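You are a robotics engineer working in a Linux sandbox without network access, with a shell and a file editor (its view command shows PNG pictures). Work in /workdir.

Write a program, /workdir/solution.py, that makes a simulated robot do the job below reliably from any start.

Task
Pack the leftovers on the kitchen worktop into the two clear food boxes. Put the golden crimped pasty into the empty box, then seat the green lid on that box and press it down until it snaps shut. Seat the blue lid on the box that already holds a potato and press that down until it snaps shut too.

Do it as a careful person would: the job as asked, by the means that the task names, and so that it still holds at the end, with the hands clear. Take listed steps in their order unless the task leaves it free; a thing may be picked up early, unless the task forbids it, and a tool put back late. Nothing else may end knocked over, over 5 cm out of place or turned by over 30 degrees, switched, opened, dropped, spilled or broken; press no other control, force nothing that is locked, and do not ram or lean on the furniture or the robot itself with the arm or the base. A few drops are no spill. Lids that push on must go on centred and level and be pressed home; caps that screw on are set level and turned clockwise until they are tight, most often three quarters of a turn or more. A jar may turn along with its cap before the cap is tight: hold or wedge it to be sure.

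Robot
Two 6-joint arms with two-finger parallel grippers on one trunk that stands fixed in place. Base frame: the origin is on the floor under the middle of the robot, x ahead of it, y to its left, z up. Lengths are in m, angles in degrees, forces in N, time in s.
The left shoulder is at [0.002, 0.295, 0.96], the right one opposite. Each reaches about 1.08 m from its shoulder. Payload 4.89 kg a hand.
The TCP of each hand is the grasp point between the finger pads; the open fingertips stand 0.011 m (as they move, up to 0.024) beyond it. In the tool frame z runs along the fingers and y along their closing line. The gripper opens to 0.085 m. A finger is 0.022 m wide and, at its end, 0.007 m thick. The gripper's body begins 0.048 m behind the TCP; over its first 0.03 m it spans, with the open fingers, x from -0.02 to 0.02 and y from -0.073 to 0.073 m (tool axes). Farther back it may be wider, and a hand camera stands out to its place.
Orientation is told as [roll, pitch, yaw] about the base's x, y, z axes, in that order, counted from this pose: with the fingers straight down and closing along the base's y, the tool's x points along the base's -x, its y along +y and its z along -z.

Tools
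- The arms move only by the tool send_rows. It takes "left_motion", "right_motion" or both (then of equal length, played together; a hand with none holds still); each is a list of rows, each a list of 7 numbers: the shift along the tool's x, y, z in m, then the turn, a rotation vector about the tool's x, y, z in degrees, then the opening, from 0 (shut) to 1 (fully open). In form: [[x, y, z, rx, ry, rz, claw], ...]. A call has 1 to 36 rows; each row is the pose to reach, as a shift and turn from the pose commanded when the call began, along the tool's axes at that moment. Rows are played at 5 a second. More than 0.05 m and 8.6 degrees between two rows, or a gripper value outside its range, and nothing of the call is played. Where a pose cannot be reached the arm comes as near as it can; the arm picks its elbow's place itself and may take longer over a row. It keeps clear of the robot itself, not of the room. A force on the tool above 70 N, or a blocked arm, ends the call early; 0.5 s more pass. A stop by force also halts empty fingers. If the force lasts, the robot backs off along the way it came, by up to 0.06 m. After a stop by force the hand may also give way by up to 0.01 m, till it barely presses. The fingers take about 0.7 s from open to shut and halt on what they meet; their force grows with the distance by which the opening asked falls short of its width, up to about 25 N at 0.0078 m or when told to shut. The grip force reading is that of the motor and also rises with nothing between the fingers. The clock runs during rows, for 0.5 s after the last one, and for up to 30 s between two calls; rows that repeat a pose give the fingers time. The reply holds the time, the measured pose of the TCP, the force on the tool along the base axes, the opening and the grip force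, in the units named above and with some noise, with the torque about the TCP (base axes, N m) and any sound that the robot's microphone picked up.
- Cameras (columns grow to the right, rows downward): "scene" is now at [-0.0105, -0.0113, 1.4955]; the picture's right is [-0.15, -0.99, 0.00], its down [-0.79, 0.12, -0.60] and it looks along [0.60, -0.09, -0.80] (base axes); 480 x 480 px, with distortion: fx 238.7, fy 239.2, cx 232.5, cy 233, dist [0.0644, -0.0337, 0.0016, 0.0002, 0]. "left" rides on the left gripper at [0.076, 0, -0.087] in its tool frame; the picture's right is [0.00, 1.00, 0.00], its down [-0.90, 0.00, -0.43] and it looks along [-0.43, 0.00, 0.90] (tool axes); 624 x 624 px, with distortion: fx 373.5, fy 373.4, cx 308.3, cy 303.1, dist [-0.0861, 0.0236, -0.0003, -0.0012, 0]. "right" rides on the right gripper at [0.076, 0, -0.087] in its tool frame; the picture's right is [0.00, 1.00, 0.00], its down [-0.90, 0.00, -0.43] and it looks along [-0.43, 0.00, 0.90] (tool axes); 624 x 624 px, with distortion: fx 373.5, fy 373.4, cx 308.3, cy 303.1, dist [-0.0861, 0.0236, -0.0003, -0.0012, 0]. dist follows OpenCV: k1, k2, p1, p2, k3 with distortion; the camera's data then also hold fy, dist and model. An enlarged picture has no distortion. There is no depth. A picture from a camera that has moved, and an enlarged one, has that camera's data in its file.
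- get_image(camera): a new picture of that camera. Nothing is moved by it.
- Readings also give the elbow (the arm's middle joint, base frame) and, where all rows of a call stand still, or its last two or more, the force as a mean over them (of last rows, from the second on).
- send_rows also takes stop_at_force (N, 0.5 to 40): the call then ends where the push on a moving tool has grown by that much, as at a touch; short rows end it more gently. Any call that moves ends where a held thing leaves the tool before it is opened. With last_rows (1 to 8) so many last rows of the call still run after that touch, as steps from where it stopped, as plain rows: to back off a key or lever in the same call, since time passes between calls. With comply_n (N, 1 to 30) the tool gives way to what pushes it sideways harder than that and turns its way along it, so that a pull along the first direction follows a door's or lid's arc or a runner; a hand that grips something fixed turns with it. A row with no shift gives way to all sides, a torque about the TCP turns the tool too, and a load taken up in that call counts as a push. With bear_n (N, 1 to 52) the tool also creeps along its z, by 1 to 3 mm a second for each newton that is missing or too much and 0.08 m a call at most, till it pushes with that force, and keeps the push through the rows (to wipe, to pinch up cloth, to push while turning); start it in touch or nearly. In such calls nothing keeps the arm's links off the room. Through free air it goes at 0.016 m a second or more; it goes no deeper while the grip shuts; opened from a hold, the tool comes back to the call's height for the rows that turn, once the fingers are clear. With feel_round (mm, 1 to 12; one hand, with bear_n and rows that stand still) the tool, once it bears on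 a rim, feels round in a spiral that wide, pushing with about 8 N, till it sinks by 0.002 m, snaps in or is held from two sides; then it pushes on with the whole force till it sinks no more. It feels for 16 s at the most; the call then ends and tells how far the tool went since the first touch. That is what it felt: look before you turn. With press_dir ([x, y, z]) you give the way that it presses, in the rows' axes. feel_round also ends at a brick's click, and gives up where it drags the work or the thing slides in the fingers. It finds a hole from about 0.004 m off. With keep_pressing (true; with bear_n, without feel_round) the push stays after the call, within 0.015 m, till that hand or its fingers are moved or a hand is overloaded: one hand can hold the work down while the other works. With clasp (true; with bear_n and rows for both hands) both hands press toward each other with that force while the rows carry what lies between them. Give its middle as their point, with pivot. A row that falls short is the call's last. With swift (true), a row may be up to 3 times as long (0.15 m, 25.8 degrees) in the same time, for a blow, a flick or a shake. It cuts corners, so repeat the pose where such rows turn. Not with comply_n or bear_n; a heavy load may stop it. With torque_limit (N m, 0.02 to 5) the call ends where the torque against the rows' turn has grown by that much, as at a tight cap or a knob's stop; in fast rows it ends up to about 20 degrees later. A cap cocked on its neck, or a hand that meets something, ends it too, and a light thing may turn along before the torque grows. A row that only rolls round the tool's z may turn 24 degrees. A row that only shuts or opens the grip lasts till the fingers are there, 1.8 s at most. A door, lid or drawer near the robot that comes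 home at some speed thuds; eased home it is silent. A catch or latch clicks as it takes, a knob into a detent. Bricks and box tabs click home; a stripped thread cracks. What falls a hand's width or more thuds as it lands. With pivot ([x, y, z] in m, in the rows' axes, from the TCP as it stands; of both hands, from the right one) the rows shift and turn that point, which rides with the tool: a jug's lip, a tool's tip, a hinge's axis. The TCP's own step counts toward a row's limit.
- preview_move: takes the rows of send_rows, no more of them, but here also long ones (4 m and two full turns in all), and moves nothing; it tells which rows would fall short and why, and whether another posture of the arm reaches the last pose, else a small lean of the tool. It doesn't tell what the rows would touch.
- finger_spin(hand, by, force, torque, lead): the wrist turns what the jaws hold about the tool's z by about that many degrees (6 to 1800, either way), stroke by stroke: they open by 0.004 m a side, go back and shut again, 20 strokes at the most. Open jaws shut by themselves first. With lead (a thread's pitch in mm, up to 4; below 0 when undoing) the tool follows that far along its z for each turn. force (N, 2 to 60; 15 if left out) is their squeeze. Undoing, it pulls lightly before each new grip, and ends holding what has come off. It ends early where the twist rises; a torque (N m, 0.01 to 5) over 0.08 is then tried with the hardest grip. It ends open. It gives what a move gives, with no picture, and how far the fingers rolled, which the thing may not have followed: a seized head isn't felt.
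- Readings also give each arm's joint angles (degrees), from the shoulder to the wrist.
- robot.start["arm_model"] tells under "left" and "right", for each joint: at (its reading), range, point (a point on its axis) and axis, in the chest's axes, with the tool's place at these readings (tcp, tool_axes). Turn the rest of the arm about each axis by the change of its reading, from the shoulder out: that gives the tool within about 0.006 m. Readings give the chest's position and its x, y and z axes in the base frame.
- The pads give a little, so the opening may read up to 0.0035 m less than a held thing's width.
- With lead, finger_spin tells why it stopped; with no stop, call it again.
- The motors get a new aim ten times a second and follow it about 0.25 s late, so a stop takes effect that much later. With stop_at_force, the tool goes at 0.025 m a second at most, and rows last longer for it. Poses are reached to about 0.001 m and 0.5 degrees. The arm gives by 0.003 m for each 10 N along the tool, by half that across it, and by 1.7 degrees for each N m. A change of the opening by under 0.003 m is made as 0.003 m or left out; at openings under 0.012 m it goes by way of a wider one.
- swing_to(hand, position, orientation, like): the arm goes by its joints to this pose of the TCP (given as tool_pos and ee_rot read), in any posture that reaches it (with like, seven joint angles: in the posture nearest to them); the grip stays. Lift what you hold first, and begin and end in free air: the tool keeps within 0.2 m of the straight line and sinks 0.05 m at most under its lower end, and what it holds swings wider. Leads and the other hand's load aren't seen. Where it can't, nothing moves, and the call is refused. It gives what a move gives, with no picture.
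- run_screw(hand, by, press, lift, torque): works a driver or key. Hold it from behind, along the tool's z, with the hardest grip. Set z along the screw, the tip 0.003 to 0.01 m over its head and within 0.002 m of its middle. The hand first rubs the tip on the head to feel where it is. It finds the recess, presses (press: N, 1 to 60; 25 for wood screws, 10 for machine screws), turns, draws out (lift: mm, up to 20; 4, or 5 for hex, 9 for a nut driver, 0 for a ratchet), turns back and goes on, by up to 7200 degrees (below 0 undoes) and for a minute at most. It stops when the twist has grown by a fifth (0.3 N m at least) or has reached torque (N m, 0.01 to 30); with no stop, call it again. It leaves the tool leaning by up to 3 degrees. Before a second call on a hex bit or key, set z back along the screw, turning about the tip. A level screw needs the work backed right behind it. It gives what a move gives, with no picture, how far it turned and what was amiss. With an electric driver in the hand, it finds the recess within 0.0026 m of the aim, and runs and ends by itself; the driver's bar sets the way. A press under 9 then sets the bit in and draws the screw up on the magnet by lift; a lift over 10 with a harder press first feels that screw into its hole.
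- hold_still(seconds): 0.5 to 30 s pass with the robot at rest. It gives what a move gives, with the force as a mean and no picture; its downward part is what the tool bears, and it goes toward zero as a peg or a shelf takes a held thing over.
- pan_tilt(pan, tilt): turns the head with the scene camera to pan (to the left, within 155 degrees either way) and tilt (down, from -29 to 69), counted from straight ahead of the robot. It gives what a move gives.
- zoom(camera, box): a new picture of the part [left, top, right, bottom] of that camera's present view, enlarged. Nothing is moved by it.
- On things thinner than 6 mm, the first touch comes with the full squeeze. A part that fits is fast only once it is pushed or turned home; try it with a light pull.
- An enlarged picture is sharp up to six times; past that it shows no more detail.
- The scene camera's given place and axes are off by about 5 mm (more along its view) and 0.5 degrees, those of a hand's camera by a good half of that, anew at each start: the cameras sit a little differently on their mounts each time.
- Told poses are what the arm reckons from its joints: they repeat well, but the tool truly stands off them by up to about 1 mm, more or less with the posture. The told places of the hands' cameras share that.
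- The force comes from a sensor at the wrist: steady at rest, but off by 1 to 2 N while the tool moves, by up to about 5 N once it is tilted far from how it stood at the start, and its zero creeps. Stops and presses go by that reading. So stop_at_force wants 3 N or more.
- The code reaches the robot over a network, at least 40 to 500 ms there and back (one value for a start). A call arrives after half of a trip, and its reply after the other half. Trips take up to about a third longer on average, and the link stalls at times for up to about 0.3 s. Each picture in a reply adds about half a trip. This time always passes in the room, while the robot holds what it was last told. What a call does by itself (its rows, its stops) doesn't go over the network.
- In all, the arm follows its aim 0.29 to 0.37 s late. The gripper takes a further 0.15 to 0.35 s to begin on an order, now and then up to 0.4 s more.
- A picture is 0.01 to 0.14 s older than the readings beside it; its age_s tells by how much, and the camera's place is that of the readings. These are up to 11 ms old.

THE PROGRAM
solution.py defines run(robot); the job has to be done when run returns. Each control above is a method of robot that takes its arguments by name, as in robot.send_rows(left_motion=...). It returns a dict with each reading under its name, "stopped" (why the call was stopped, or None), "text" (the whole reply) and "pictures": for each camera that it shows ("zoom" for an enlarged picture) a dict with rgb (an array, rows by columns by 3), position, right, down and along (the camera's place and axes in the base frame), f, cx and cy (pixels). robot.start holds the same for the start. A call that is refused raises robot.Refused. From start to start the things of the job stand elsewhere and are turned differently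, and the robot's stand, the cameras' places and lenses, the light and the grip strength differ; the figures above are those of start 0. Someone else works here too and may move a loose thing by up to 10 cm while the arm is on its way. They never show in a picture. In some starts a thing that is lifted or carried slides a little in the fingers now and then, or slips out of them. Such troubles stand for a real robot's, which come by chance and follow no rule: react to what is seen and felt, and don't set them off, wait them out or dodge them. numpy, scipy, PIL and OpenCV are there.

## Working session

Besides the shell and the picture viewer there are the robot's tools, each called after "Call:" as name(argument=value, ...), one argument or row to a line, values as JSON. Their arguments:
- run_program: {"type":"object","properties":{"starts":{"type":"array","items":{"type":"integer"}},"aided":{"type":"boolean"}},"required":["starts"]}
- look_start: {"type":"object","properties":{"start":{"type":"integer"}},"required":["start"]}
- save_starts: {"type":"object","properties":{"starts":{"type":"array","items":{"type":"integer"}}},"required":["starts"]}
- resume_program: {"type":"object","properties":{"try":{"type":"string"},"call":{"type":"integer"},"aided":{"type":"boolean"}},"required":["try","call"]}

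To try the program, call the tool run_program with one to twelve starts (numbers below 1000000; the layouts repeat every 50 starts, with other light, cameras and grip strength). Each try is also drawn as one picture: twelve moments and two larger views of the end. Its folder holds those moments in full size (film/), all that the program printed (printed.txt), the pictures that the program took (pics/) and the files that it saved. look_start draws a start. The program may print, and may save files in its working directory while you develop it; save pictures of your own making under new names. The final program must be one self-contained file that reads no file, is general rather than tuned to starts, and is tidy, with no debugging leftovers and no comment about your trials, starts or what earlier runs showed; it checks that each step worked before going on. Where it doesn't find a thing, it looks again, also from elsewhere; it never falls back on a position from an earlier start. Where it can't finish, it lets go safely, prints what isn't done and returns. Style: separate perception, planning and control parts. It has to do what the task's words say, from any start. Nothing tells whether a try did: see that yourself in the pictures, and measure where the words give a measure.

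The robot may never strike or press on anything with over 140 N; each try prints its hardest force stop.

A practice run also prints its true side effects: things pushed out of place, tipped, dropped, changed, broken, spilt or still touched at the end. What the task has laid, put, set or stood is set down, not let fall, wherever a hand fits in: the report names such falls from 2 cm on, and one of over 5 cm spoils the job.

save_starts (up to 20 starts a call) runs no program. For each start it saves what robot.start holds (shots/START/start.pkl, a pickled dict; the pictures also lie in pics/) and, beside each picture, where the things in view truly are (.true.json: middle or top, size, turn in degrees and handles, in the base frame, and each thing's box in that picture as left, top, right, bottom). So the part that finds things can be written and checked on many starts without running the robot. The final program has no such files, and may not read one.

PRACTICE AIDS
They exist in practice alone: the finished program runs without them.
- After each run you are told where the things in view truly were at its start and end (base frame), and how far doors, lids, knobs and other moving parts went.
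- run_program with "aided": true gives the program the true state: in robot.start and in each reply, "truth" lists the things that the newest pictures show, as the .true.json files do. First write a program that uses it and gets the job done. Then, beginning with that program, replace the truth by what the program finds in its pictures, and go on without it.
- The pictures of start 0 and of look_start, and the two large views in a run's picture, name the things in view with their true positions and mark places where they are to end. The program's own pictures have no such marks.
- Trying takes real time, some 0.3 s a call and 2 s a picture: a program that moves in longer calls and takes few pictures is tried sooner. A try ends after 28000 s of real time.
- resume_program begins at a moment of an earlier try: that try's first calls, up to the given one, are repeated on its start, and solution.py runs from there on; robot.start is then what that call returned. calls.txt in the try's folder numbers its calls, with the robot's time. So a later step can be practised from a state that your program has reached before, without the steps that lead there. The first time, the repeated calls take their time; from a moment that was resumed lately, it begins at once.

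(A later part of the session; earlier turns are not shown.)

```bash
cd /workdir && wc -l src/*.py && cat src/a_head.py && cat src/b1_view.py
```

```text
  113 src/a_head.py
   79 src/b1_view.py
  259 src/b2_plan.py
  275 src/c_plan.py
  126 src/d_arm.py
  377 src/e_job.py
 1229 total
"""Pack the pasty into the empty food box, then snap the green and the blue lid shut.

The file has four parts: shared geometry, perception (pictures to poses), planning (poses
to grasps and paths) and control (the arms and the steps of the job). Poses are 4 x 4
matrices in the base frame; lengths are in metres and angles in degrees.
"""
from dataclasses import dataclass
from functools import partial
from itertools import combinations, product
from typing import NamedTuple

import cv2
import numpy as np
from scipy.ndimage import gaussian_filter1d
from scipy.optimize import least_squares
from scipy.spatial.transform import Rotation

# ======================================================================================
# Geometry
# ======================================================================================

WORKTOP = 0.93                  # standard height; every grasp feels for the true one
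TRAVEL_HEIGHT = WORKTOP + 0.13  # of the TCP: loads clear the boxes, the wrist the cupboards

BOX_HEIGHT = 0.061              # a box's frame lies in the middle of its foot, x lengthwise
BOX_HALF = (0.081, 0.045)
BOX_CORNER = 0.026

LID_HALF = (0.085, 0.049)       # a lid's frame lies in the middle of its top, x lengthwise
LID_HEIGHT = 0.027              # from its top to the ends of the tabs that it stands on
LID_SKIRT = 0.017
LID_RECESS = 0.004
LID_RIM_WIDTH = 0.012
LID_SEAT = BOX_HEIGHT + 0.0083  # height of a lid's top when it lies loose on a box

PASTY_WIDTH = 0.069             # its frame lies in the middle of its foot, y to the crimp

FULL_OPENING = 0.085
FINGER_HALF_WIDTH = 0.011
FINGERS_DOWN = np.diag([-1.0, 1.0, -1.0, 1.0])
HAND_CAMERA = np.array([0.076, 0.0, -0.087])


def shift(x=0.0, y=0.0, z=0.0):
    pose = np.eye(4)
    pose[:3, 3] = x, y, z
    return pose


def turn(x=0.0, y=0.0, z=0.0):
    """The pose that turns by a rotation vector."""
    pose = np.eye(4)
    pose[:3, :3] = cv2.Rodrigues(np.radians([x, y, z]))[0]
    return pose


def apply(pose, points):
    return np.asarray(points) @ pose[:3, :3].T + pose[:3, 3]


def relative(frame, pose):
    """The pose as seen from the frame."""
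    return np.linalg.solve(frame, pose)


def at_height(pose, height):
    return shift(z=height - pose[2, 3]) @ pose


def yaw_of(pose):
    return np.degrees(np.arctan2(pose[1, 0] - pose[0, 1], pose[0, 0] + pose[1, 1]))


def levelled(pose):
    """The level pose at the same place whose x points the same way."""
    return shift(*pose[:3, 3]) @ turn(z=np.degrees(np.arctan2(pose[1, 0], pose[0, 0])))


def tilt_of(pose):
    return np.degrees(np.arccos(np.clip(pose[2, 2], -1.0, 1.0)))


def rotation_vector(pose):
    return Rotation.from_matrix(pose[:3, :3]).as_rotvec(degrees=True)


def apart(first, second):
    """Level distance between two poses."""
    return np.linalg.norm(first[:2, 3] - second[:2, 3])


def fingertip_reach(gap):
    """How far the fingertips stand beyond the TCP: they swing on arcs as they close."""
    return -0.0335 + np.sqrt(0.0585 ** 2 - (gap / 2 - 0.0055) ** 2)


def finger_solids(gap):
    """Corners of the two fingers and of their two linkages, in the tool's frame."""
    pad, tip = gap / 2, fingertip_reach(gap)
    finger = [(0.011, pad, tip), (0.011, pad + 0.007, tip), (0.007, pad + 0.015, tip - 0.012),
              (0.014, pad + 0.019, tip - 0.05), (0.014, pad, tip - 0.05)]
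    linkage = [(0.014, pad, tip - 0.038), (0.007, pad + 0.029, tip - 0.034),
               (0.007, 0.068, -0.058), (0.02, 0.05, -0.07), (0.02, min(pad, 0.03), -0.06)]
    return np.array([[(sx * x, sy * y, z) for x, y, z in part for sx in (1, -1)]
                     for part in (finger, linkage) for sy in (1, -1)])


def outside_box(points, box):
    """How far points lie outside the rim of a box as seen from above; negative inside."""
    beyond = abs(apply(np.linalg.inv(box), points)[:, :2]) - BOX_HALF + BOX_CORNER
    return np.linalg.norm(beyond.clip(0), axis=1) - BOX_CORNER


# ======================================================================================
# Perception
# ======================================================================================

class View:
    """A picture together with the camera that took it."""

    def __init__(self, rgb, pose, focal, centre, distortion=(0.0,) * 5):
        self.rgb, self.pose = rgb, pose
        self.matrix = np.array([[focal[0], 0, centre[0]], [0, focal[1], centre[1]], [0, 0, 1.0]])
        self.distortion = np.array(distortion, float)
        self.hidden = np.zeros(rgb.shape[:2], np.uint8)

    @classmethod
    def of(cls, picture, correction=np.eye(4)):
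        pose = shift(*picture["position"])
        axes = np.transpose([picture["right"], picture["down"], picture["along"]])
        pose[:3, :3] = Rotation.from_matrix(axes).as_matrix()
        return cls(np.asarray(picture["rgb"], np.uint8), pose @ correction,
                   (picture["f"], picture.get("fy", picture["f"])),
                   (picture["cx"], picture["cy"]), picture.get("dist", (0.0,) * 5))

    def project(self, points):
        local = (np.asarray(points) - self.pose[:3, 3]) @ self.pose[:3, :3]
        x, y = np.moveaxis(local[..., :2] / np.maximum(local[..., 2:], 0.005), -1, 0)
        k1, k2, p1, p2, k3 = self.distortion
        r2 = np.minimum(x * x + y * y, 2.0)
        radial = 1 + r2 * (k1 + r2 * (k2 + r2 * k3)) + 2 * (p1 * y + p2 * x)
        bent = np.stack([x * radial + p2 * r2, y * radial + p1 * r2], -1)
        return bent * self.matrix.diagonal()[:2] + self.matrix[:2, 2]

    def hide(self, points):
        """Ignore what lies behind a convex body."""
        hull = cv2.convexHull(self.project(points).astype(np.int32))
        cv2.fillConvexPoly(self.hidden, hull, 1)
        cv2.polylines(self.hidden, [hull], True, 1, thickness=9)

    def on_plane(self, pixels, height, correction=np.eye(4)):
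        """Where the rays through the pixels meet a level plane."""
        pixels = np.asarray(pixels, float).reshape(-1, 1, 2)
        flat = cv2.undistortPoints(pixels, self.matrix, self.distortion).reshape(-1, 2)
        pose = self.pose @ correction
        rays = np.c_[flat, np.ones(len(flat))] @ pose[:3, :3].T
        return pose[:3, 3] + rays * ((height - pose[2, 3]) / rays[:, 2:])


def sample(image, pixels, outside=np.nan):
    return cv2.remap(image, np.asarray(pixels, np.float32), None, cv2.INTER_LINEAR,
                     borderValue=(outside,) * 3)


def mount_correction(views):
    """How a hand camera really sits: the worktop's speckles must agree between its views."""
    sift, matcher = cv2.SIFT_create(2500), cv2.BFMatcher(crossCheck=True)
    features = [sift.detectAndCompute(view.rgb, None) for view in views]
    pairs = []
    for (one, (keys, codes)), (other, (other_keys, other_codes)) in combinations(
            zip(views, features), 2):
        pixels = np.array([(keys[match.queryIdx].pt, other_keys[match.trainIdx].pt)
                           for match in matcher.match(codes, other_codes)])
        misfit = one.on_plane(pixels[:, 0], WORKTOP) - other.on_plane(pixels[:, 1], WORKTOP)
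        pixels = pixels[np.linalg.norm(misfit, axis=1) < 0.02]
        if len(pixels):
            pairs.append((one, other, pixels))

    def correction(values):
        return shift(*values[:3] / 1000) @ turn(*values[3:])

    def residuals(values):
        mount = correction(values)
        misfits = [(one.on_plane(pixels[:, 0], WORKTOP, mount)
                    - other.on_plane(pixels[:, 1], WORKTOP, mount))[:, :2].ravel() * 1000
                   for one, other, pixels in pairs]
        return np.concatenate([*misfits, values * np.repeat([0.05, 0.5], 3)])

    fit = least_squares(residuals, np.zeros(6), loss="soft_l1", f_scale=0.3)
    return correction(fit.x)
```

```bash
cd /workdir && cat src/b2_plan.py
```

```text
def ramp(values, low, high):
    return np.clip((values - low) / (high - low), 0, 1)


class Overhead:
    """Views from one place, redrawn to scale on a level plane around a centre point."""

    def __init__(self, views, centre, half_size, scale):
        self.eye, self.height, self.scale = views[0].pose[:3, 3], centre[2], scale
        self.corner = np.asarray(centre[:2]) - half_size
        columns, rows = (2 * np.broadcast_to(half_size, 2) / scale).astype(int)
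        x, y = np.meshgrid(np.arange(columns), np.arange(rows))
        ground = np.dstack([x * scale, y * scale, 0 * x]) + [*self.corner, self.height]
        self.rgb = np.full((rows, columns, 3), np.nan, np.float32)
        for view in views:
            shown = np.where(view.hidden[..., None], np.nan, view.rgb).astype(np.float32)
            drawn = sample(shown, view.project(ground))
            self.rgb = np.where(np.isnan(self.rgb), drawn, self.rgb)
        self.seen = ~np.isnan(self.rgb[..., 0])
        self.rgb = self.balanced(self.rgb)
        self.cues = {}

    def balanced(self, rgb):
        """Colours in which the worktop's speckles are grey and its white ones read 1."""
        coarse, fine = (cv2.GaussianBlur(rgb, (0, 0), size / self.scale) for size in (0.004, 0.001))
        contrast = abs(fine - coarse)
        busy = cv2.blur(np.nan_to_num(contrast.min(axis=2)), (round(0.02 / self.scale),) * 2)
        speckled = (busy >= np.percentile(busy[self.seen], 70)) & ~np.isnan(contrast[..., 0])
        cast, middle = np.median(contrast[speckled], axis=0), np.median(coarse[speckled], axis=0)
        rgb = (rgb - middle) * (cast.mean() / cast) + middle.mean()
        return np.nan_to_num(rgb / np.percentile(rgb[speckled], 90)).clip(0, None)

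    def project(self, points):
        rays = np.asarray(points) - self.eye
        ground = self.eye[:2] + rays[..., :2] * (self.height - self.eye[2]) / rays[..., 2:]
        return (ground - self.corner) / self.scale

    def disc(self, radius):
        size = 2 * max(1, round(radius / self.scale)) + 1
        return cv2.getStructuringElement(cv2.MORPH_ELLIPSE, (size, size))

    def cue(self, colour):
        """A map that is about 1 higher on a thing of that colour than on the worktop."""
        if colour in self.cues:
            return self.cues[colour]
        rgb = cv2.GaussianBlur(self.rgb, (0, 0), 0.7)
        red, green, blue = cv2.split(rgb)
        bright = np.maximum(np.maximum(red, green), blue)
        if colour == "clear":  # milky plastic veils the black speckles behind it
            cue = 3.0 * np.sqrt(rgb.min(axis=2) + 0.1)
        elif colour == "golden":
            cue = ramp((red - blue) / (bright + 0.1), 0.04, 0.2) * ramp(green, 0.3, 0.7)
            cue = cv2.morphologyEx(cue, cv2.MORPH_CLOSE, self.disc(0.003))
        elif colour == "green":
            cue = ramp((green - np.maximum(red, blue)) / (bright + 0.2), 0.02, 0.18)
        else:
            cue = ramp((blue - np.maximum(red, green)) / (bright + 0.2), 0.02, 0.18)
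        inner = cv2.erode(self.seen.astype(np.uint8), np.ones((5, 5))) > 0
        self.cues[colour] = np.where(inner, cue, np.nan).astype(np.float32)
        return self.cues[colour]


def rounded_ring(half_length, half_width, radius, height):
    angles = np.radians(np.linspace(0, 90, 7))
    x = half_length - radius + radius * np.cos(angles)
    y = half_width - radius + radius * np.sin(angles)
    return np.concatenate([np.c_[sx * x, sy * y, np.full(7, height)]
                           for sx, sy in product((1, -1), repeat=2)])


def half_moon(half_length, back, front, height):
    angles = np.radians(np.linspace(0, 180, 19))
    return np.c_[half_length * np.cos(angles), back + (front - back) * np.sin(angles),
                 np.full(19, height)]


@dataclass(frozen=True, eq=False)
class Thing:
    """What one of the things of the job looks like."""
    name: str
    colour: str
    solid: np.ndarray       # corners of its convex shape
    levels: tuple           # heights at which its frame may lie, the usual one first
    widest: float = 0.0     # height of its widest part in its frame
    period: int = 180       # of its rotational symmetry
    ragged: float = 0.0     # how far its edge strays from that shape


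BOX_SOLID = np.concatenate([rounded_ring(*BOX_HALF, BOX_CORNER, BOX_HEIGHT - 0.0015),
                            rounded_ring(0.071, 0.035, 0.016, 0.0)])
LID_SOLID = np.concatenate([rounded_ring(*LID_HALF, 0.030, -0.003),
                            rounded_ring(*LID_HALF, 0.030, -LID_SKIRT),
                            list(product((-0.0863, 0.0863), (-0.025, 0.025), (-LID_HEIGHT,)))])
PASTY_SOLID = np.concatenate([half_moon(0.059, -0.0345, 0.035, 0.002),
                              half_moon(0.061, -0.035, 0.037, 0.009),
                              half_moon(0.050, -0.031, 0.028, 0.021),
                              half_moon(0.037, -0.025, 0.018, 0.030),
                              half_moon(0.023, -0.017, 0.007, 0.037)])

LID_LEVELS = (WORKTOP + LID_HEIGHT, WORKTOP + LID_SEAT)  # on the worktop, on a box

PASTY = Thing("pasty", "golden", PASTY_SOLID, (WORKTOP,), 0.009, period=360, ragged=0.002)
PASTY_BOX = Thing("box for the pasty", "clear", BOX_SOLID, (WORKTOP,), BOX_HEIGHT)
POTATO_BOX = Thing("box with the potato", "clear", BOX_SOLID, (WORKTOP,), BOX_HEIGHT)
GREEN_LID = Thing("green lid", "green", LID_SOLID, LID_LEVELS)
BLUE_LID = Thing("blue lid", "blue", LID_SOLID, LID_LEVELS)
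BOXES = (PASTY_BOX, POTATO_BOX)
LIDS = (GREEN_LID, BLUE_LID)


def silhouette(overhead, thing, pose, count):
    """Evenly spaced points of the shape that form its outline, and the outward normals there."""
    pixels = overhead.project(apply(pose, thing.solid))
    hull = cv2.convexHull(pixels.astype(np.float32), returnPoints=False)[:, 0]
    start, end = hull, np.roll(hull, -1)
    lengths = np.linalg.norm(pixels[end] - pixels[start], axis=1)
    along = (np.arange(count) + 0.5) * lengths.sum() / count
    side = np.searchsorted(lengths.cumsum(), along)
    left = ((lengths.cumsum()[side] - along) / lengths[side])[:, None]
    points = left * thing.solid[start[side]] + (1 - left) * thing.solid[end[side]]
    tangents = (pixels[end] - pixels[start])[side] / lengths[side, None]
    return points, tangents[:, ::-1] * [1, -1]


@dataclass
class Sighting:
    pose: np.ndarray
    support: float  # share of the outline that lies on an edge in the picture
    visible: float  # share of the outline that could be seen at all

    @property
    def agreement(self):
        return self.support / max(self.visible, 0.25)

    @property
    def convincing(self):
        return self.agreement >= 0.66


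NOTHING = Sighting(np.eye(4), 0.0, 0.0)

ON_THE_LEVEL = (20, 20, 0, 0, 0, 20)  # play along x, y, z in mm and about x, y, z in degrees
AT_ANY_SLANT = (20, 20, 20, 20, 20, 20)
HELD_BY_THE_RIM = (10, 0.1, 0.03, 10, 2, 0.1)
HELD_ACROSS = (10, 0.1, 0.03, 0.1, 10, 0.1)


def fit_outline(overhead, thing, pose, play=ON_THE_LEVEL, pivot=(0.0, 0.0, 0.0)):
    """Move a shape, with this much play about the pivot, till its outline lies on edges."""
    def moved(values):
        change = values[:6] * play
        return pose @ shift(*(pivot + change[:3] / 1000)) @ turn(*change[3:]) @ shift(*-pivot)

    def misfit(values):
        travelled = (overhead.project(apply(moved(values), points)) - pixels) * normals
        swell = 2.5 * np.tanh(values[6])  # blur makes things look a little larger or smaller
        return travelled.sum(axis=2).mean(axis=1) + swell - edges

    def residuals(values):
        return np.r_[weights * span / 4 * np.arctan(misfit(values) / (span / 4)), values]

    pivot, best = np.asarray(pivot), np.zeros(7)
    for reach in (0.014, 0.007, 0.004, 0.0025):
        outline = silhouette(overhead, thing, moved(best), 512)
        points, normals = (part.reshape(64, 8, -1) for part in outline)
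        pixels = overhead.project(apply(moved(best), points))
        span = max(3.0, reach / overhead.scale)
        edges, weights, visible = falling_edges(overhead.cue(thing.colour), pixels, normals, span)
        best = least_squares(residuals, best, method="lm", xtol=1e-4).x
    on_edge = abs(misfit(best)) < max(2.0, thing.ragged / overhead.scale)
    return Sighting(moved(best), np.mean(weights * on_edge), visible.mean())


def falling_edges(cue, pixels, normals, span):
    """For each piece of an outline: how far out the cue falls, how clearly, and if it is seen."""
    blur, offsets = max(1.2, span / 5), np.arange(-2 * span, 2 * span, 0.25)
    across = pixels.reshape(-1, 1, 2) + offsets[:, None] * normals.reshape(-1, 1, 2)
    strips = sample(cue, across).reshape(*pixels.shape[:2], -1).min(axis=1)
    falls = -gaussian_filter1d(strips, 4 * blur, order=1, truncate=2.5) * 10 * blur
    visible = ~np.isnan(falls[:, len(offsets) // 2])
    falls = np.nan_to_num(falls) * (abs(offsets) <= span) * visible[:, None]
    return offsets[falls.argmax(axis=1)], ramp(falls.max(axis=1), 0.1, 0.4), visible


def search(overhead, thing, height, tries=4):
    """The few places where the thing seems most likely to stand."""
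    cue = overhead.cue(thing.colour)
    smooth = cv2.morphologyEx(np.nan_to_num(cue, nan=9.0), cv2.MORPH_OPEN, overhead.disc(0.005))
    smooth[np.isnan(cue)] = np.nan
    margin, side = 0.008 / overhead.scale, 0.25 * (overhead.eye[2] - height)
    nudges = np.array(list(product(np.arange(-side / 2, side / 2, 0.008), repeat=2)))
    far_corner = overhead.corner + np.array(cue.shape[::-1]) * overhead.scale
    guesses = []
    for x, y, yaw in product(*map(np.arange, overhead.corner, far_corner, (side, side)),
                             range(0, thing.period, 12)):
        pose = shift(x, y, height) @ turn(z=yaw)
        points, normals = silhouette(overhead, thing, pose, 32)
        pixels = overhead.project(apply(pose, points)) + nudges[:, None] / overhead.scale
        falls = sample(smooth, pixels - margin * normals) - sample(smooth, pixels + margin * normals)
        scores = np.clip(np.nan_to_num(falls), -0.3, 0.8).mean(axis=1)
        guesses.append((scores.max(), shift(*nudges[scores.argmax()]) @ pose))
    guesses.sort(key=lambda guess: -guess[0])
    tried = []
    for _, pose in guesses:
        if all(apart(pose, other) > 0.04 for other in tried):
            tried.append(pose)
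        if len(tried) == tries:
            break
    return [fit_outline(overhead, thing, pose) for pose in tried]


def best_of(sightings):
    return max(sightings, key=lambda sighting: sighting.support, default=NOTHING)


def fit_slanted(overhead, thing, level_pose):
    """The best sighting of a thing that may lean on another, starting from a level guess."""
    def sunk(pose):
        return max(0.0, WORKTOP - apply(pose, thing.solid)[:, 2].min())

    sight, sightings = level_pose[:3, 3] - overhead.eye, []
    slants = [turn(x=-40), turn(), turn(x=40)] + [turn(y=180)] * (thing is PASTY)
    for pose in level_pose @ slants:
        pose = shift(*sight * sunk(pose) / sight[2]) @ pose
        rough = fit_outline(overhead, thing, pose, AT_ANY_SLANT)
        sighting = fit_outline(overhead, thing, rough.pose, AT_ANY_SLANT)
        sighting.support -= 0.01 * sunk(sighting.pose) / overhead.scale
        sightings.append(sighting)
    return best_of(sightings)


def food_in(overhead, box):
    """How strongly golden the middle of a box looks: food reads over 1, a stain below it less."""
    spots = overhead.project(apply(box, rounded_ring(0.015, 0.008, 0.008, 0.04)))
    red, _, blue = np.nan_to_num(sample(overhead.rgb, spots[None])).mean(axis=(0, 1))
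    return (red - blue) / 0.3


def recognise_box(overhead, box, places):
    """The boxes are told apart by their last places or, at first, by their contents."""
    sightings = search(overhead, box, WORKTOP)
    if box in places:
        return best_of(sighting for sighting in sightings
                       if box is min(BOXES, key=lambda other: apart(places[other], sighting.pose)))
    first = best_of(sightings)
    second = best_of(sighting for sighting in sightings if apart(sighting.pose, first.pose) > 0.08)
    pair = sorted((first, second), key=lambda sighting: food_in(overhead, sighting.pose))
    return pair[BOXES.index(box)] if second.support > 0.5 else NOTHING


def recognise(overhead, thing, levels, places):
    """The best sighting of a thing, slanted only where that fits clearly better."""
    if thing in BOXES:
        return recognise_box(overhead, thing, places)
    level = best_of(sighting for height in levels for sighting in search(overhead, thing, height))
    slanted = fit_slanted(overhead, thing, level.pose) if level.agreement < 0.85 else NOTHING
    return slanted if slanted.support > level.support + 0.1 else level
```

```bash
cd /workdir && cat src/c_plan.py src/d_arm.py
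```

```text
# ======================================================================================
# Planning
# ======================================================================================

HOVER = 0.025        # the last of every approach goes straight down
RIM_OPENING = 0.03   # with which the fingers straddle a lid's rim
FORK_OPENING = 0.04  # with which they push the pasty along


class Posture(NamedTuple):
    heading: float  # of the upright plane in which the arm lies
    spare: float    # reach that is left over
    height: float   # of the wrist
    twist: float    # of the hand


class ArmModel:
    """Closed-form posture of one arm, elbow up, with lengths from the robot's own model."""

    REACH_MARGIN = 0.006
    TWIST_MARGIN = 8.0

    def __init__(self, model, chest):
        points = np.array(model["point"])
        self.shoulder = points[0] + chest
        self.inward = -np.sign(self.shoulder[1])
        across, wrist_axis, hand_axis = np.array(model["axis"])[[1, 5, 6]]
        links = np.diff(points[2:5], axis=0)
        self.reach = np.linalg.norm(np.cross(links, across), axis=1).sum() - self.REACH_MARGIN
        self.offset = abs((points[6] - points[0]) @ across)
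        self.wrist = abs((points[6] - points[4]) @ wrist_axis)
        self.hand = abs((model["tcp"] - points[5]) @ hand_axis)
        self.twist_limit = model["range"][6][1] - self.TWIST_MARGIN
        self.bumps = []  # postures in which the arm has met something

    def posture(self, pose):
        axis = pose[:3, 2]
        centre = pose[:3, 3] - self.hand * axis - self.shoulder
        sidestep = np.arcsin(min(1.0, self.offset / np.hypot(*centre[:2])))
        heading = np.arctan2(centre[1], centre[0]) - self.inward * sidestep
        normal = np.array([-np.sin(heading), np.cos(heading), 0.0])
        link = np.cross(axis, normal)
        link /= np.linalg.norm(link)
        wrist = centre - self.wrist * link - self.inward * self.offset * normal
        twist = np.arctan2(-pose[:3, 1] @ link, -pose[:3, 0] @ link)
        return Posture(np.degrees(heading), self.reach - np.linalg.norm(wrist),
                       self.shoulder[2] + wrist[2], np.degrees(twist))

    def strain(self, pose):
        """Cost of a pose: infinite out of reach, high where the forearm lies low or swings out."""
        heading, spare, height, twist = self.posture(pose)
        blocked = any(abs(heading - bump.heading) < 3.0 and height < bump.height + 0.015
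                      for bump in self.bumps)
        if blocked or spare < 0 or abs(twist) > self.twist_limit:
            return np.inf
        outward = max(0.0, -self.inward * heading - 7.0)
        cramped = max(0.0, 0.02 - spare) + max(0.0, WORKTOP + 0.21 - height)
        return 2.0 * outward + 200.0 * cramped + abs(twist) / 90.0 + self.reach - spare

    def drawn_in(self, pose):
        """The pose, shifted level toward the shoulder as far as it takes to reach it."""
        inward = self.shoulder[:2] - pose[:2, 3]
        step = shift(*(0.004 * inward / np.linalg.norm(inward)))
        for _ in range(150):
            if self.posture(pose).spare > 0.002:
                break
            pose = step @ pose
        return pose

    def rest_pose(self):
        """High up: out of the head's view of the worktop and above the other arm's wrist."""
        return shift(0.37, -self.inward * 0.21, 1.44) @ FINGERS_DOWN

    def above(self, spot):
        """An easy pose at the travel height over a spot, or as near to it as the arm gets."""
        pose = self.drawn_in(at_height(spot, TRAVEL_HEIGHT + 0.1) @ FINGERS_DOWN)
        return at_height(pose, TRAVEL_HEIGHT) @ turn(z=-self.posture(pose).heading)

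    def path(self, start, end, step):
        """Poses on the straight line from start to end that stay within the wrist's range."""
        leans, yaws = [], []
        for pose in (start, end):
            upright = pose @ FINGERS_DOWN
            heading = self.posture(pose).heading
            yaws.append(heading + (yaw_of(upright) - heading + 180.0) % 360.0 - 180.0)
            leans.append(rotation_vector(upright @ turn(z=-yaws[-1])))
        way = end[:3, 3] - start[:3, 3]
        angle = abs(yaws[1] - yaws[0]) + np.linalg.norm(leans[1] - leans[0])
        count = max(1, int(np.ceil(max(np.linalg.norm(way) / step, angle / min(8.0, 1000 * step)))))
        return [shift(*(start[:3, 3] + part * way))
                @ turn(*(leans[0] + part * (leans[1] - leans[0])))
                @ turn(z=yaws[0] + part * (yaws[1] - yaws[0])) @ FINGERS_DOWN
                for part in np.arange(1, count + 1) / count]


def viewpoint(model, target):
    """A tool pose from which the hand's camera sees the whole target, lying crosswise."""
    options = []
    for flip, lean in product((90.0, -90.0), (0.0, 10.0, 20.0, 30.0, 40.0)):
        outward = target[:2, 3] - model.shoulder[:2]
        outward /= np.linalg.norm(outward)
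        facing = turn(z=yaw_of(target) + flip)
        if lean > 10.0:
            facing = turn(z=np.degrees(np.arctan2(outward[1], outward[0])))
        pose = turn(lean * outward[1], -lean * outward[0]) @ facing @ FINGERS_DOWN
        pose = at_height(pose, TRAVEL_HEIGHT)
        camera, sight = apply(pose, HAND_CAMERA), pose[:3, :3] @ [-0.18, 0.0, 1.0]
        seen = camera + sight * (target[2, 3] - camera[2]) / sight[2]
        pose = shift(*(target[:2, 3] - seen[:2])) @ pose
        reached = model.drawn_in(pose)
        options.append((model.strain(reached) + 0.3 * lean + 300.0 * apart(pose, reached), reached))
    return min(options, key=lambda option: option[0])[1]


def calibration_viewpoints(model, spot):
    """Tool poses, turned against each other, that look down on the same patch."""
    return [model.above(spot) @ turn(z=yaw) @ shift(x=back, z=drop)
            for yaw, back, drop in ((80.0, -0.02, 0.0), (0.0, 0.02, 0.03), (0.0, -0.04, 0.0),
                                    (-80.0, -0.02, 0.0))]


def pinch(gap, flip, pitch):
    """A tool pose that pinches along y over the origin, its lowest corner at height zero."""
    pose = turn(y=pitch) @ turn(z=flip) @ FINGERS_DOWN
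    low_side = -np.sign(pose[2, 0]) * min(1.0, abs(pitch) / 40.0)
    middle = apply(pose, [low_side * FINGER_HALF_WIDTH, 0.0, fingertip_reach(gap)])
    lowest = apply(pose, finger_solids(gap)[0])[:, 2].min()
    return shift(-middle[0], -middle[1], -lowest) @ pose


def lean_of(tool):
    return tilt_of(tool @ FINGERS_DOWN)


def footprint(pasty):
    """The level frame on the worktop under the middle of the pasty, however it lies."""
    frame = at_height(levelled(pasty), WORKTOP)
    corners = apply(relative(frame, pasty), PASTY.solid)[:, :2]
    return frame @ shift(*(corners.min(axis=0) + corners.max(axis=0)) / 2)


def grasps_on(thing, place):
    """Tool poses that grip a thing (leaning ones reach farther), each with the hold that results:
    the tool's pose in the thing's frame once the fingers have squared it up."""
    for flip, pitch in product((0, 180), range(-30, 31, 6)):
        if thing is PASTY:
            grasp = footprint(place) @ pinch(PASTY_WIDTH, flip, pitch)
            yield grasp, relative(place, grasp)
            continue
        fingers = pinch(LID_RIM_WIDTH, flip, pitch)
        for side, roll in product((1, -1), (0, 7, 14)):
            rim = shift(0.0, side * (LID_HALF[1] - LID_RIM_WIDTH / 2), -LID_RECESS)
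            yield place @ rim @ turn(x=-side * roll) @ fingers, rim @ fingers


def obstacles(places, thing):
    """The tops of the boxes and lids around a thing."""
    return [at_height(levelled(pose), apply(pose, other.solid)[:, 2].max() + 0.0035)
            for other, pose in places.items() if other not in (thing, PASTY)]


def access_cost(model, tool, gap, tops=()):
    """Cost of coming down on a pose: infinite if it is out of reach or a top is in the way."""
    corners = apply(tool, np.concatenate(finger_solids(gap)))
    if any((outside_box(corners[corners[:, 2] < top[2, 3]], top) < 0.004).any() for top in tops):
        return np.inf
    if corners[:, 2].min() < WORKTOP or apply(tool, HAND_CAMERA)[2] < WORKTOP + BOX_HEIGHT + 0.025:
        return np.inf
    return max(model.strain(tool), model.strain(shift(z=HOVER) @ tool)) + 0.25 * lean_of(tool)


def hub_of(places):
    """The middle of the things: by way of it the hands miss the taller clutter around them."""
    return shift(*np.mean([pose[:3, 3] for pose in places.values()], axis=0))


def hooked(seat, hold, aside, roll, depth):
    """The tool's pose with a lid tipped about its held side, that deep over the box's rim."""
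    side = np.sign(hold[1, 3])
    hinge = shift(0.0, side * BOX_HALF[1], -LID_SKIRT)
    lift = BOX_HEIGHT + LID_SKIRT - LID_SEAT - depth
    return seat @ shift(0.0, side * aside, lift) @ hinge @ turn(x=-side * roll) @ relative(hinge, hold)


def peek_pose(thing, seat, hold):
    """A tool pose from which the camera sees the box past the load; a lid has to keep aside."""
    if thing is PASTY:
        return shift(z=HOVER) @ seat @ hold
    return at_height(seat @ shift(y=-0.065 * np.sign(hold[1, 3])) @ hold, TRAVEL_HEIGHT)


def best_seat(model, thing, hold, box, places):
    """The cost and the pose of the easier of the two ways round to let a thing go at a box."""
    options = []
    for half_turn in (0, 180):
        seat = places[box] @ shift(z=BOX_HEIGHT if thing is PASTY else LID_SEAT) @ turn(z=half_turn)
        cost = abs(yaw_of(relative(levelled(places[thing]), seat))) / 90.0
        if thing is PASTY:
            seat = seat @ relative(footprint(places[PASTY]), places[PASTY])
            tools = [seat @ hold]
        else:
            tools = [hooked(seat, hold, 0.008, 9.0, 0.003), hooked(seat, hold, -0.005, 0.0, 0.003)]
            cost += 40.0 * apart(seat @ shift(y=-hold[1, 3]), hub_of(places))
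        cost += max(access_cost(model, tool, 0.0) + 0.1 * lean_of(tool) for tool in tools)
        options.append((cost, seat))
    return min(options, key=lambda option: option[0])


@dataclass
class Transfer:
    cost: float
    side: str
    grasp: np.ndarray
    hold: np.ndarray


def plan_transfer(models, thing, box, places, working):
    """The arm and the grasp with which a thing goes best to its box; the working arm is preferred."""
    tops = obstacles(places, thing)
    gap = FULL_OPENING if thing is PASTY else RIM_OPENING
    options = []
    for (side, model), (grasp, hold) in product(models.items(), grasps_on(thing, places[thing])):
        cost = access_cost(model, grasp, gap, tops) + 1.5 * (side != working)
        if np.isfinite(cost):
            cost += best_seat(model, thing, hold, box, places)[0]
            cost += 2.0 * tilt_of(relative(places[thing] @ hold, grasp))
        options.append(Transfer(cost, side, grasp, hold))
    return min(options, key=lambda option: option.cost)


@dataclass
class Stroke:
    cost: float
    side: str
    start: np.ndarray
    end: np.ndarray


def plan_stroke(models, places, working):
    """How to push a pasty that lies too far away, or too near a box, to where it can be gripped."""
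    pasty, tops = places[PASTY], obstacles(places, PASTY)
    corners = apply(pasty, PASTY.solid)

    def room(way):
        return min(outside_box(corners + way, top).min() for top in tops)

    options = [Stroke(np.inf, "", pasty, pasty)]
    for heading, distance in product(range(0, 360, 15), (0.03, 0.06, 0.09)):
        frame = shift(*footprint(pasty)[:2, 3], WORKTOP + 0.004) @ turn(z=heading)
        way = distance * frame[:3, 0]
        if room(way) < 0.01 or min(room(way / 4), room(way / 2)) < min(0.005, room(0.0) - 0.001):
            continue
        pushed = {**places, PASTY: shift(*way) @ pasty}
        then = plan_transfer(models, PASTY, PASTY_BOX, pushed, working)
        if np.isinf(then.cost):
            continue
        ahead, _, up = apply(np.linalg.inv(frame), corners).T
        for (side, model), flip, pitch in product(models.items(), (0, 180), range(-20, 46, 5)):
            behind = np.max(up * np.tan(np.radians(pitch)) - ahead) + FINGER_HALF_WIDTH + 0.006
            start = frame @ shift(x=-behind) @ pinch(FORK_OPENING, flip, pitch)
            cost = max(access_cost(model, shift(*part * way) @ start, FORK_OPENING, tops)
                       for part in (0.0, 0.5, 1.0))
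            end = shift(*(distance + 0.012) * frame[:3, 0]) @ start
            options.append(Stroke(cost + then.cost + 30.0 * distance, side, start, end))
    return min(options, key=lambda option: option.cost)


def plan_press(model, lid, tool):
    """A tool pose with the shut fingers on the middle of a lid, turned little from the tool's."""
    options = [lid @ shift(z=-LID_RECESS) @ turn(z=yaw) @ pinch(0.0, 0, pitch)
               for yaw, pitch in product(range(0, 360, 15), range(-30, 31, 5))]
    return min(options, key=lambda pose: access_cost(model, pose, 0.0)
               + np.linalg.norm(rotation_vector(relative(tool, pose))) / 60.0)


# ======================================================================================
# Control
# ======================================================================================

class Setback(Exception):
    """A step did not turn out as planned and has to be begun anew."""


class Arm:
    """Moves one hand; every call starts from the pose that was last measured."""

    def __init__(self, robot, side):
        self.robot, self.side = robot, side
        self.reply = robot.start
        self.model = ArmModel(robot.start["arm_model"][side], robot.start["chest position"])
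        self.opening = FULL_OPENING
        self.snapped = False  # whether a snap has been heard since this was last cleared

    def reading(self, name):
        return np.asarray(self.reply[f"{self.side}_{name}"])

    @property
    def pose(self):
        pose = shift(*self.reading("tool_pos"))
        pose[:3, :3] = Rotation.from_euler("xyz", self.reading("ee_rot"), degrees=True).as_matrix()
        return pose @ FINGERS_DOWN

    @property
    def gap(self):
        return float(self.reading("finger_gap"))

    @property
    def holding(self):
        return self.reading("grasp_force") > 1.5 and self.gap > LID_RIM_WIDTH / 2

    @property
    def raised(self):
        return self.pose[2, 3] > TRAVEL_HEIGHT + 0.05

    def height_over(self, pose):
        return self.pose[2, 3] - pose[2, 3]

    def distance_to(self, pose):
        return np.linalg.norm(self.pose[:3, 3] - pose[:3, 3])

    def _send(self, steps, openings, **options):
        rows = [[*map(float, step[:3, 3]), *map(float, rotation_vector(step)),
                 float(np.clip(opening / FULL_OPENING, 0.0, 1.0))]
                for step, opening in zip(steps, openings)]
        self.reply = self.robot.send_rows(**{f"{self.side}_motion": rows}, **options)
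        self.snapped |= "snap" in (self.reply.get("heard") or "")
        return self.reply["stopped"]

    def follow(self, poses, **options):
        """Play the poses; returns why the robot stopped early, or None."""
        origin = self.pose
        for first in range(0, len(poses), 36):
            part = poses[first:first + 36]
            stopped = self._send([relative(origin, pose) for pose in part],
                                 [self.opening] * len(part), **options)
            if "leant on" in self.reply["text"]:
                self.model.bumps.append(self.model.posture(self.pose))
                return "the arm brushed against something"
            if stopped:
                return stopped
            if "out of reach" in self.reply["text"]:
                return "a pose was out of reach"
            origin = part[-1]
        return None

    def move(self, *waypoints, step=0.04):
        """Go by the waypoints and come to rest at the last."""
        poses = [self.pose]
        for waypoint in waypoints:
            poses += self.model.path(poses[-1], waypoint, step)
        stopped = self.follow(poses[1:] + poses[-1:])
        if stopped:
            raise Setback(stopped)

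    def settle(self, goal):
        """Go a short way and correct what the joints' friction leaves undone."""
        for _ in range(3):
            self.move(goal, step=0.01)
            if self.distance_to(goal) < 0.0004:
                break

    def rise(self):
        self.move(shift(z=HOVER) @ self.pose, step=0.005)

    def travel(self, goal, step=0.04, height=TRAVEL_HEIGHT):
        """Go up to the height, across, and down to the goal."""
        start, end = (self.model.drawn_in(at_height(pose, height)) for pose in (self.pose, goal))
        across = map(self.model.drawn_in, self.model.path(start, end, 0.95 * step))
        self.move(start, *across, goal, step=step)

    def feel(self, goal, step=0.0015, force=3.0):
        """Creep toward the goal; True if something stopped the hand, twice at one place."""
        touched_at = None
        for _ in range(8):
            poses = self.model.path(self.pose, goal, step)
            stopped = self.follow(poses, stop_at_force=force)
            if not stopped:
                return False
            if "as much as was asked" not in stopped:
                raise Setback(stopped)
            if touched_at is not None and self.distance_to(touched_at) < 0.0007:
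                return True
            touched_at, step = self.pose, min(step, 0.001)
        return True

    def grip(self, *openings):
        """Drive the fingers through the openings while the arm holds still."""
        openings = openings + openings[-1:] * 2
        self.opening = openings[-1]
        self._send([np.eye(4)] * len(openings), openings)

    def press(self, limit):
        """Press down harder and harder till something snaps, up to the limit."""
        rest = self.reading("wrist_force")[2]
        for _ in range(15):
            step = relative(self.pose, shift(z=-0.001) @ self.pose)
            stopped = self._send([step, step @ step, step @ step @ step], [self.opening] * 3)
            if self.snapped or stopped or self.reading("wrist_force")[2] - rest > limit:
                break
```

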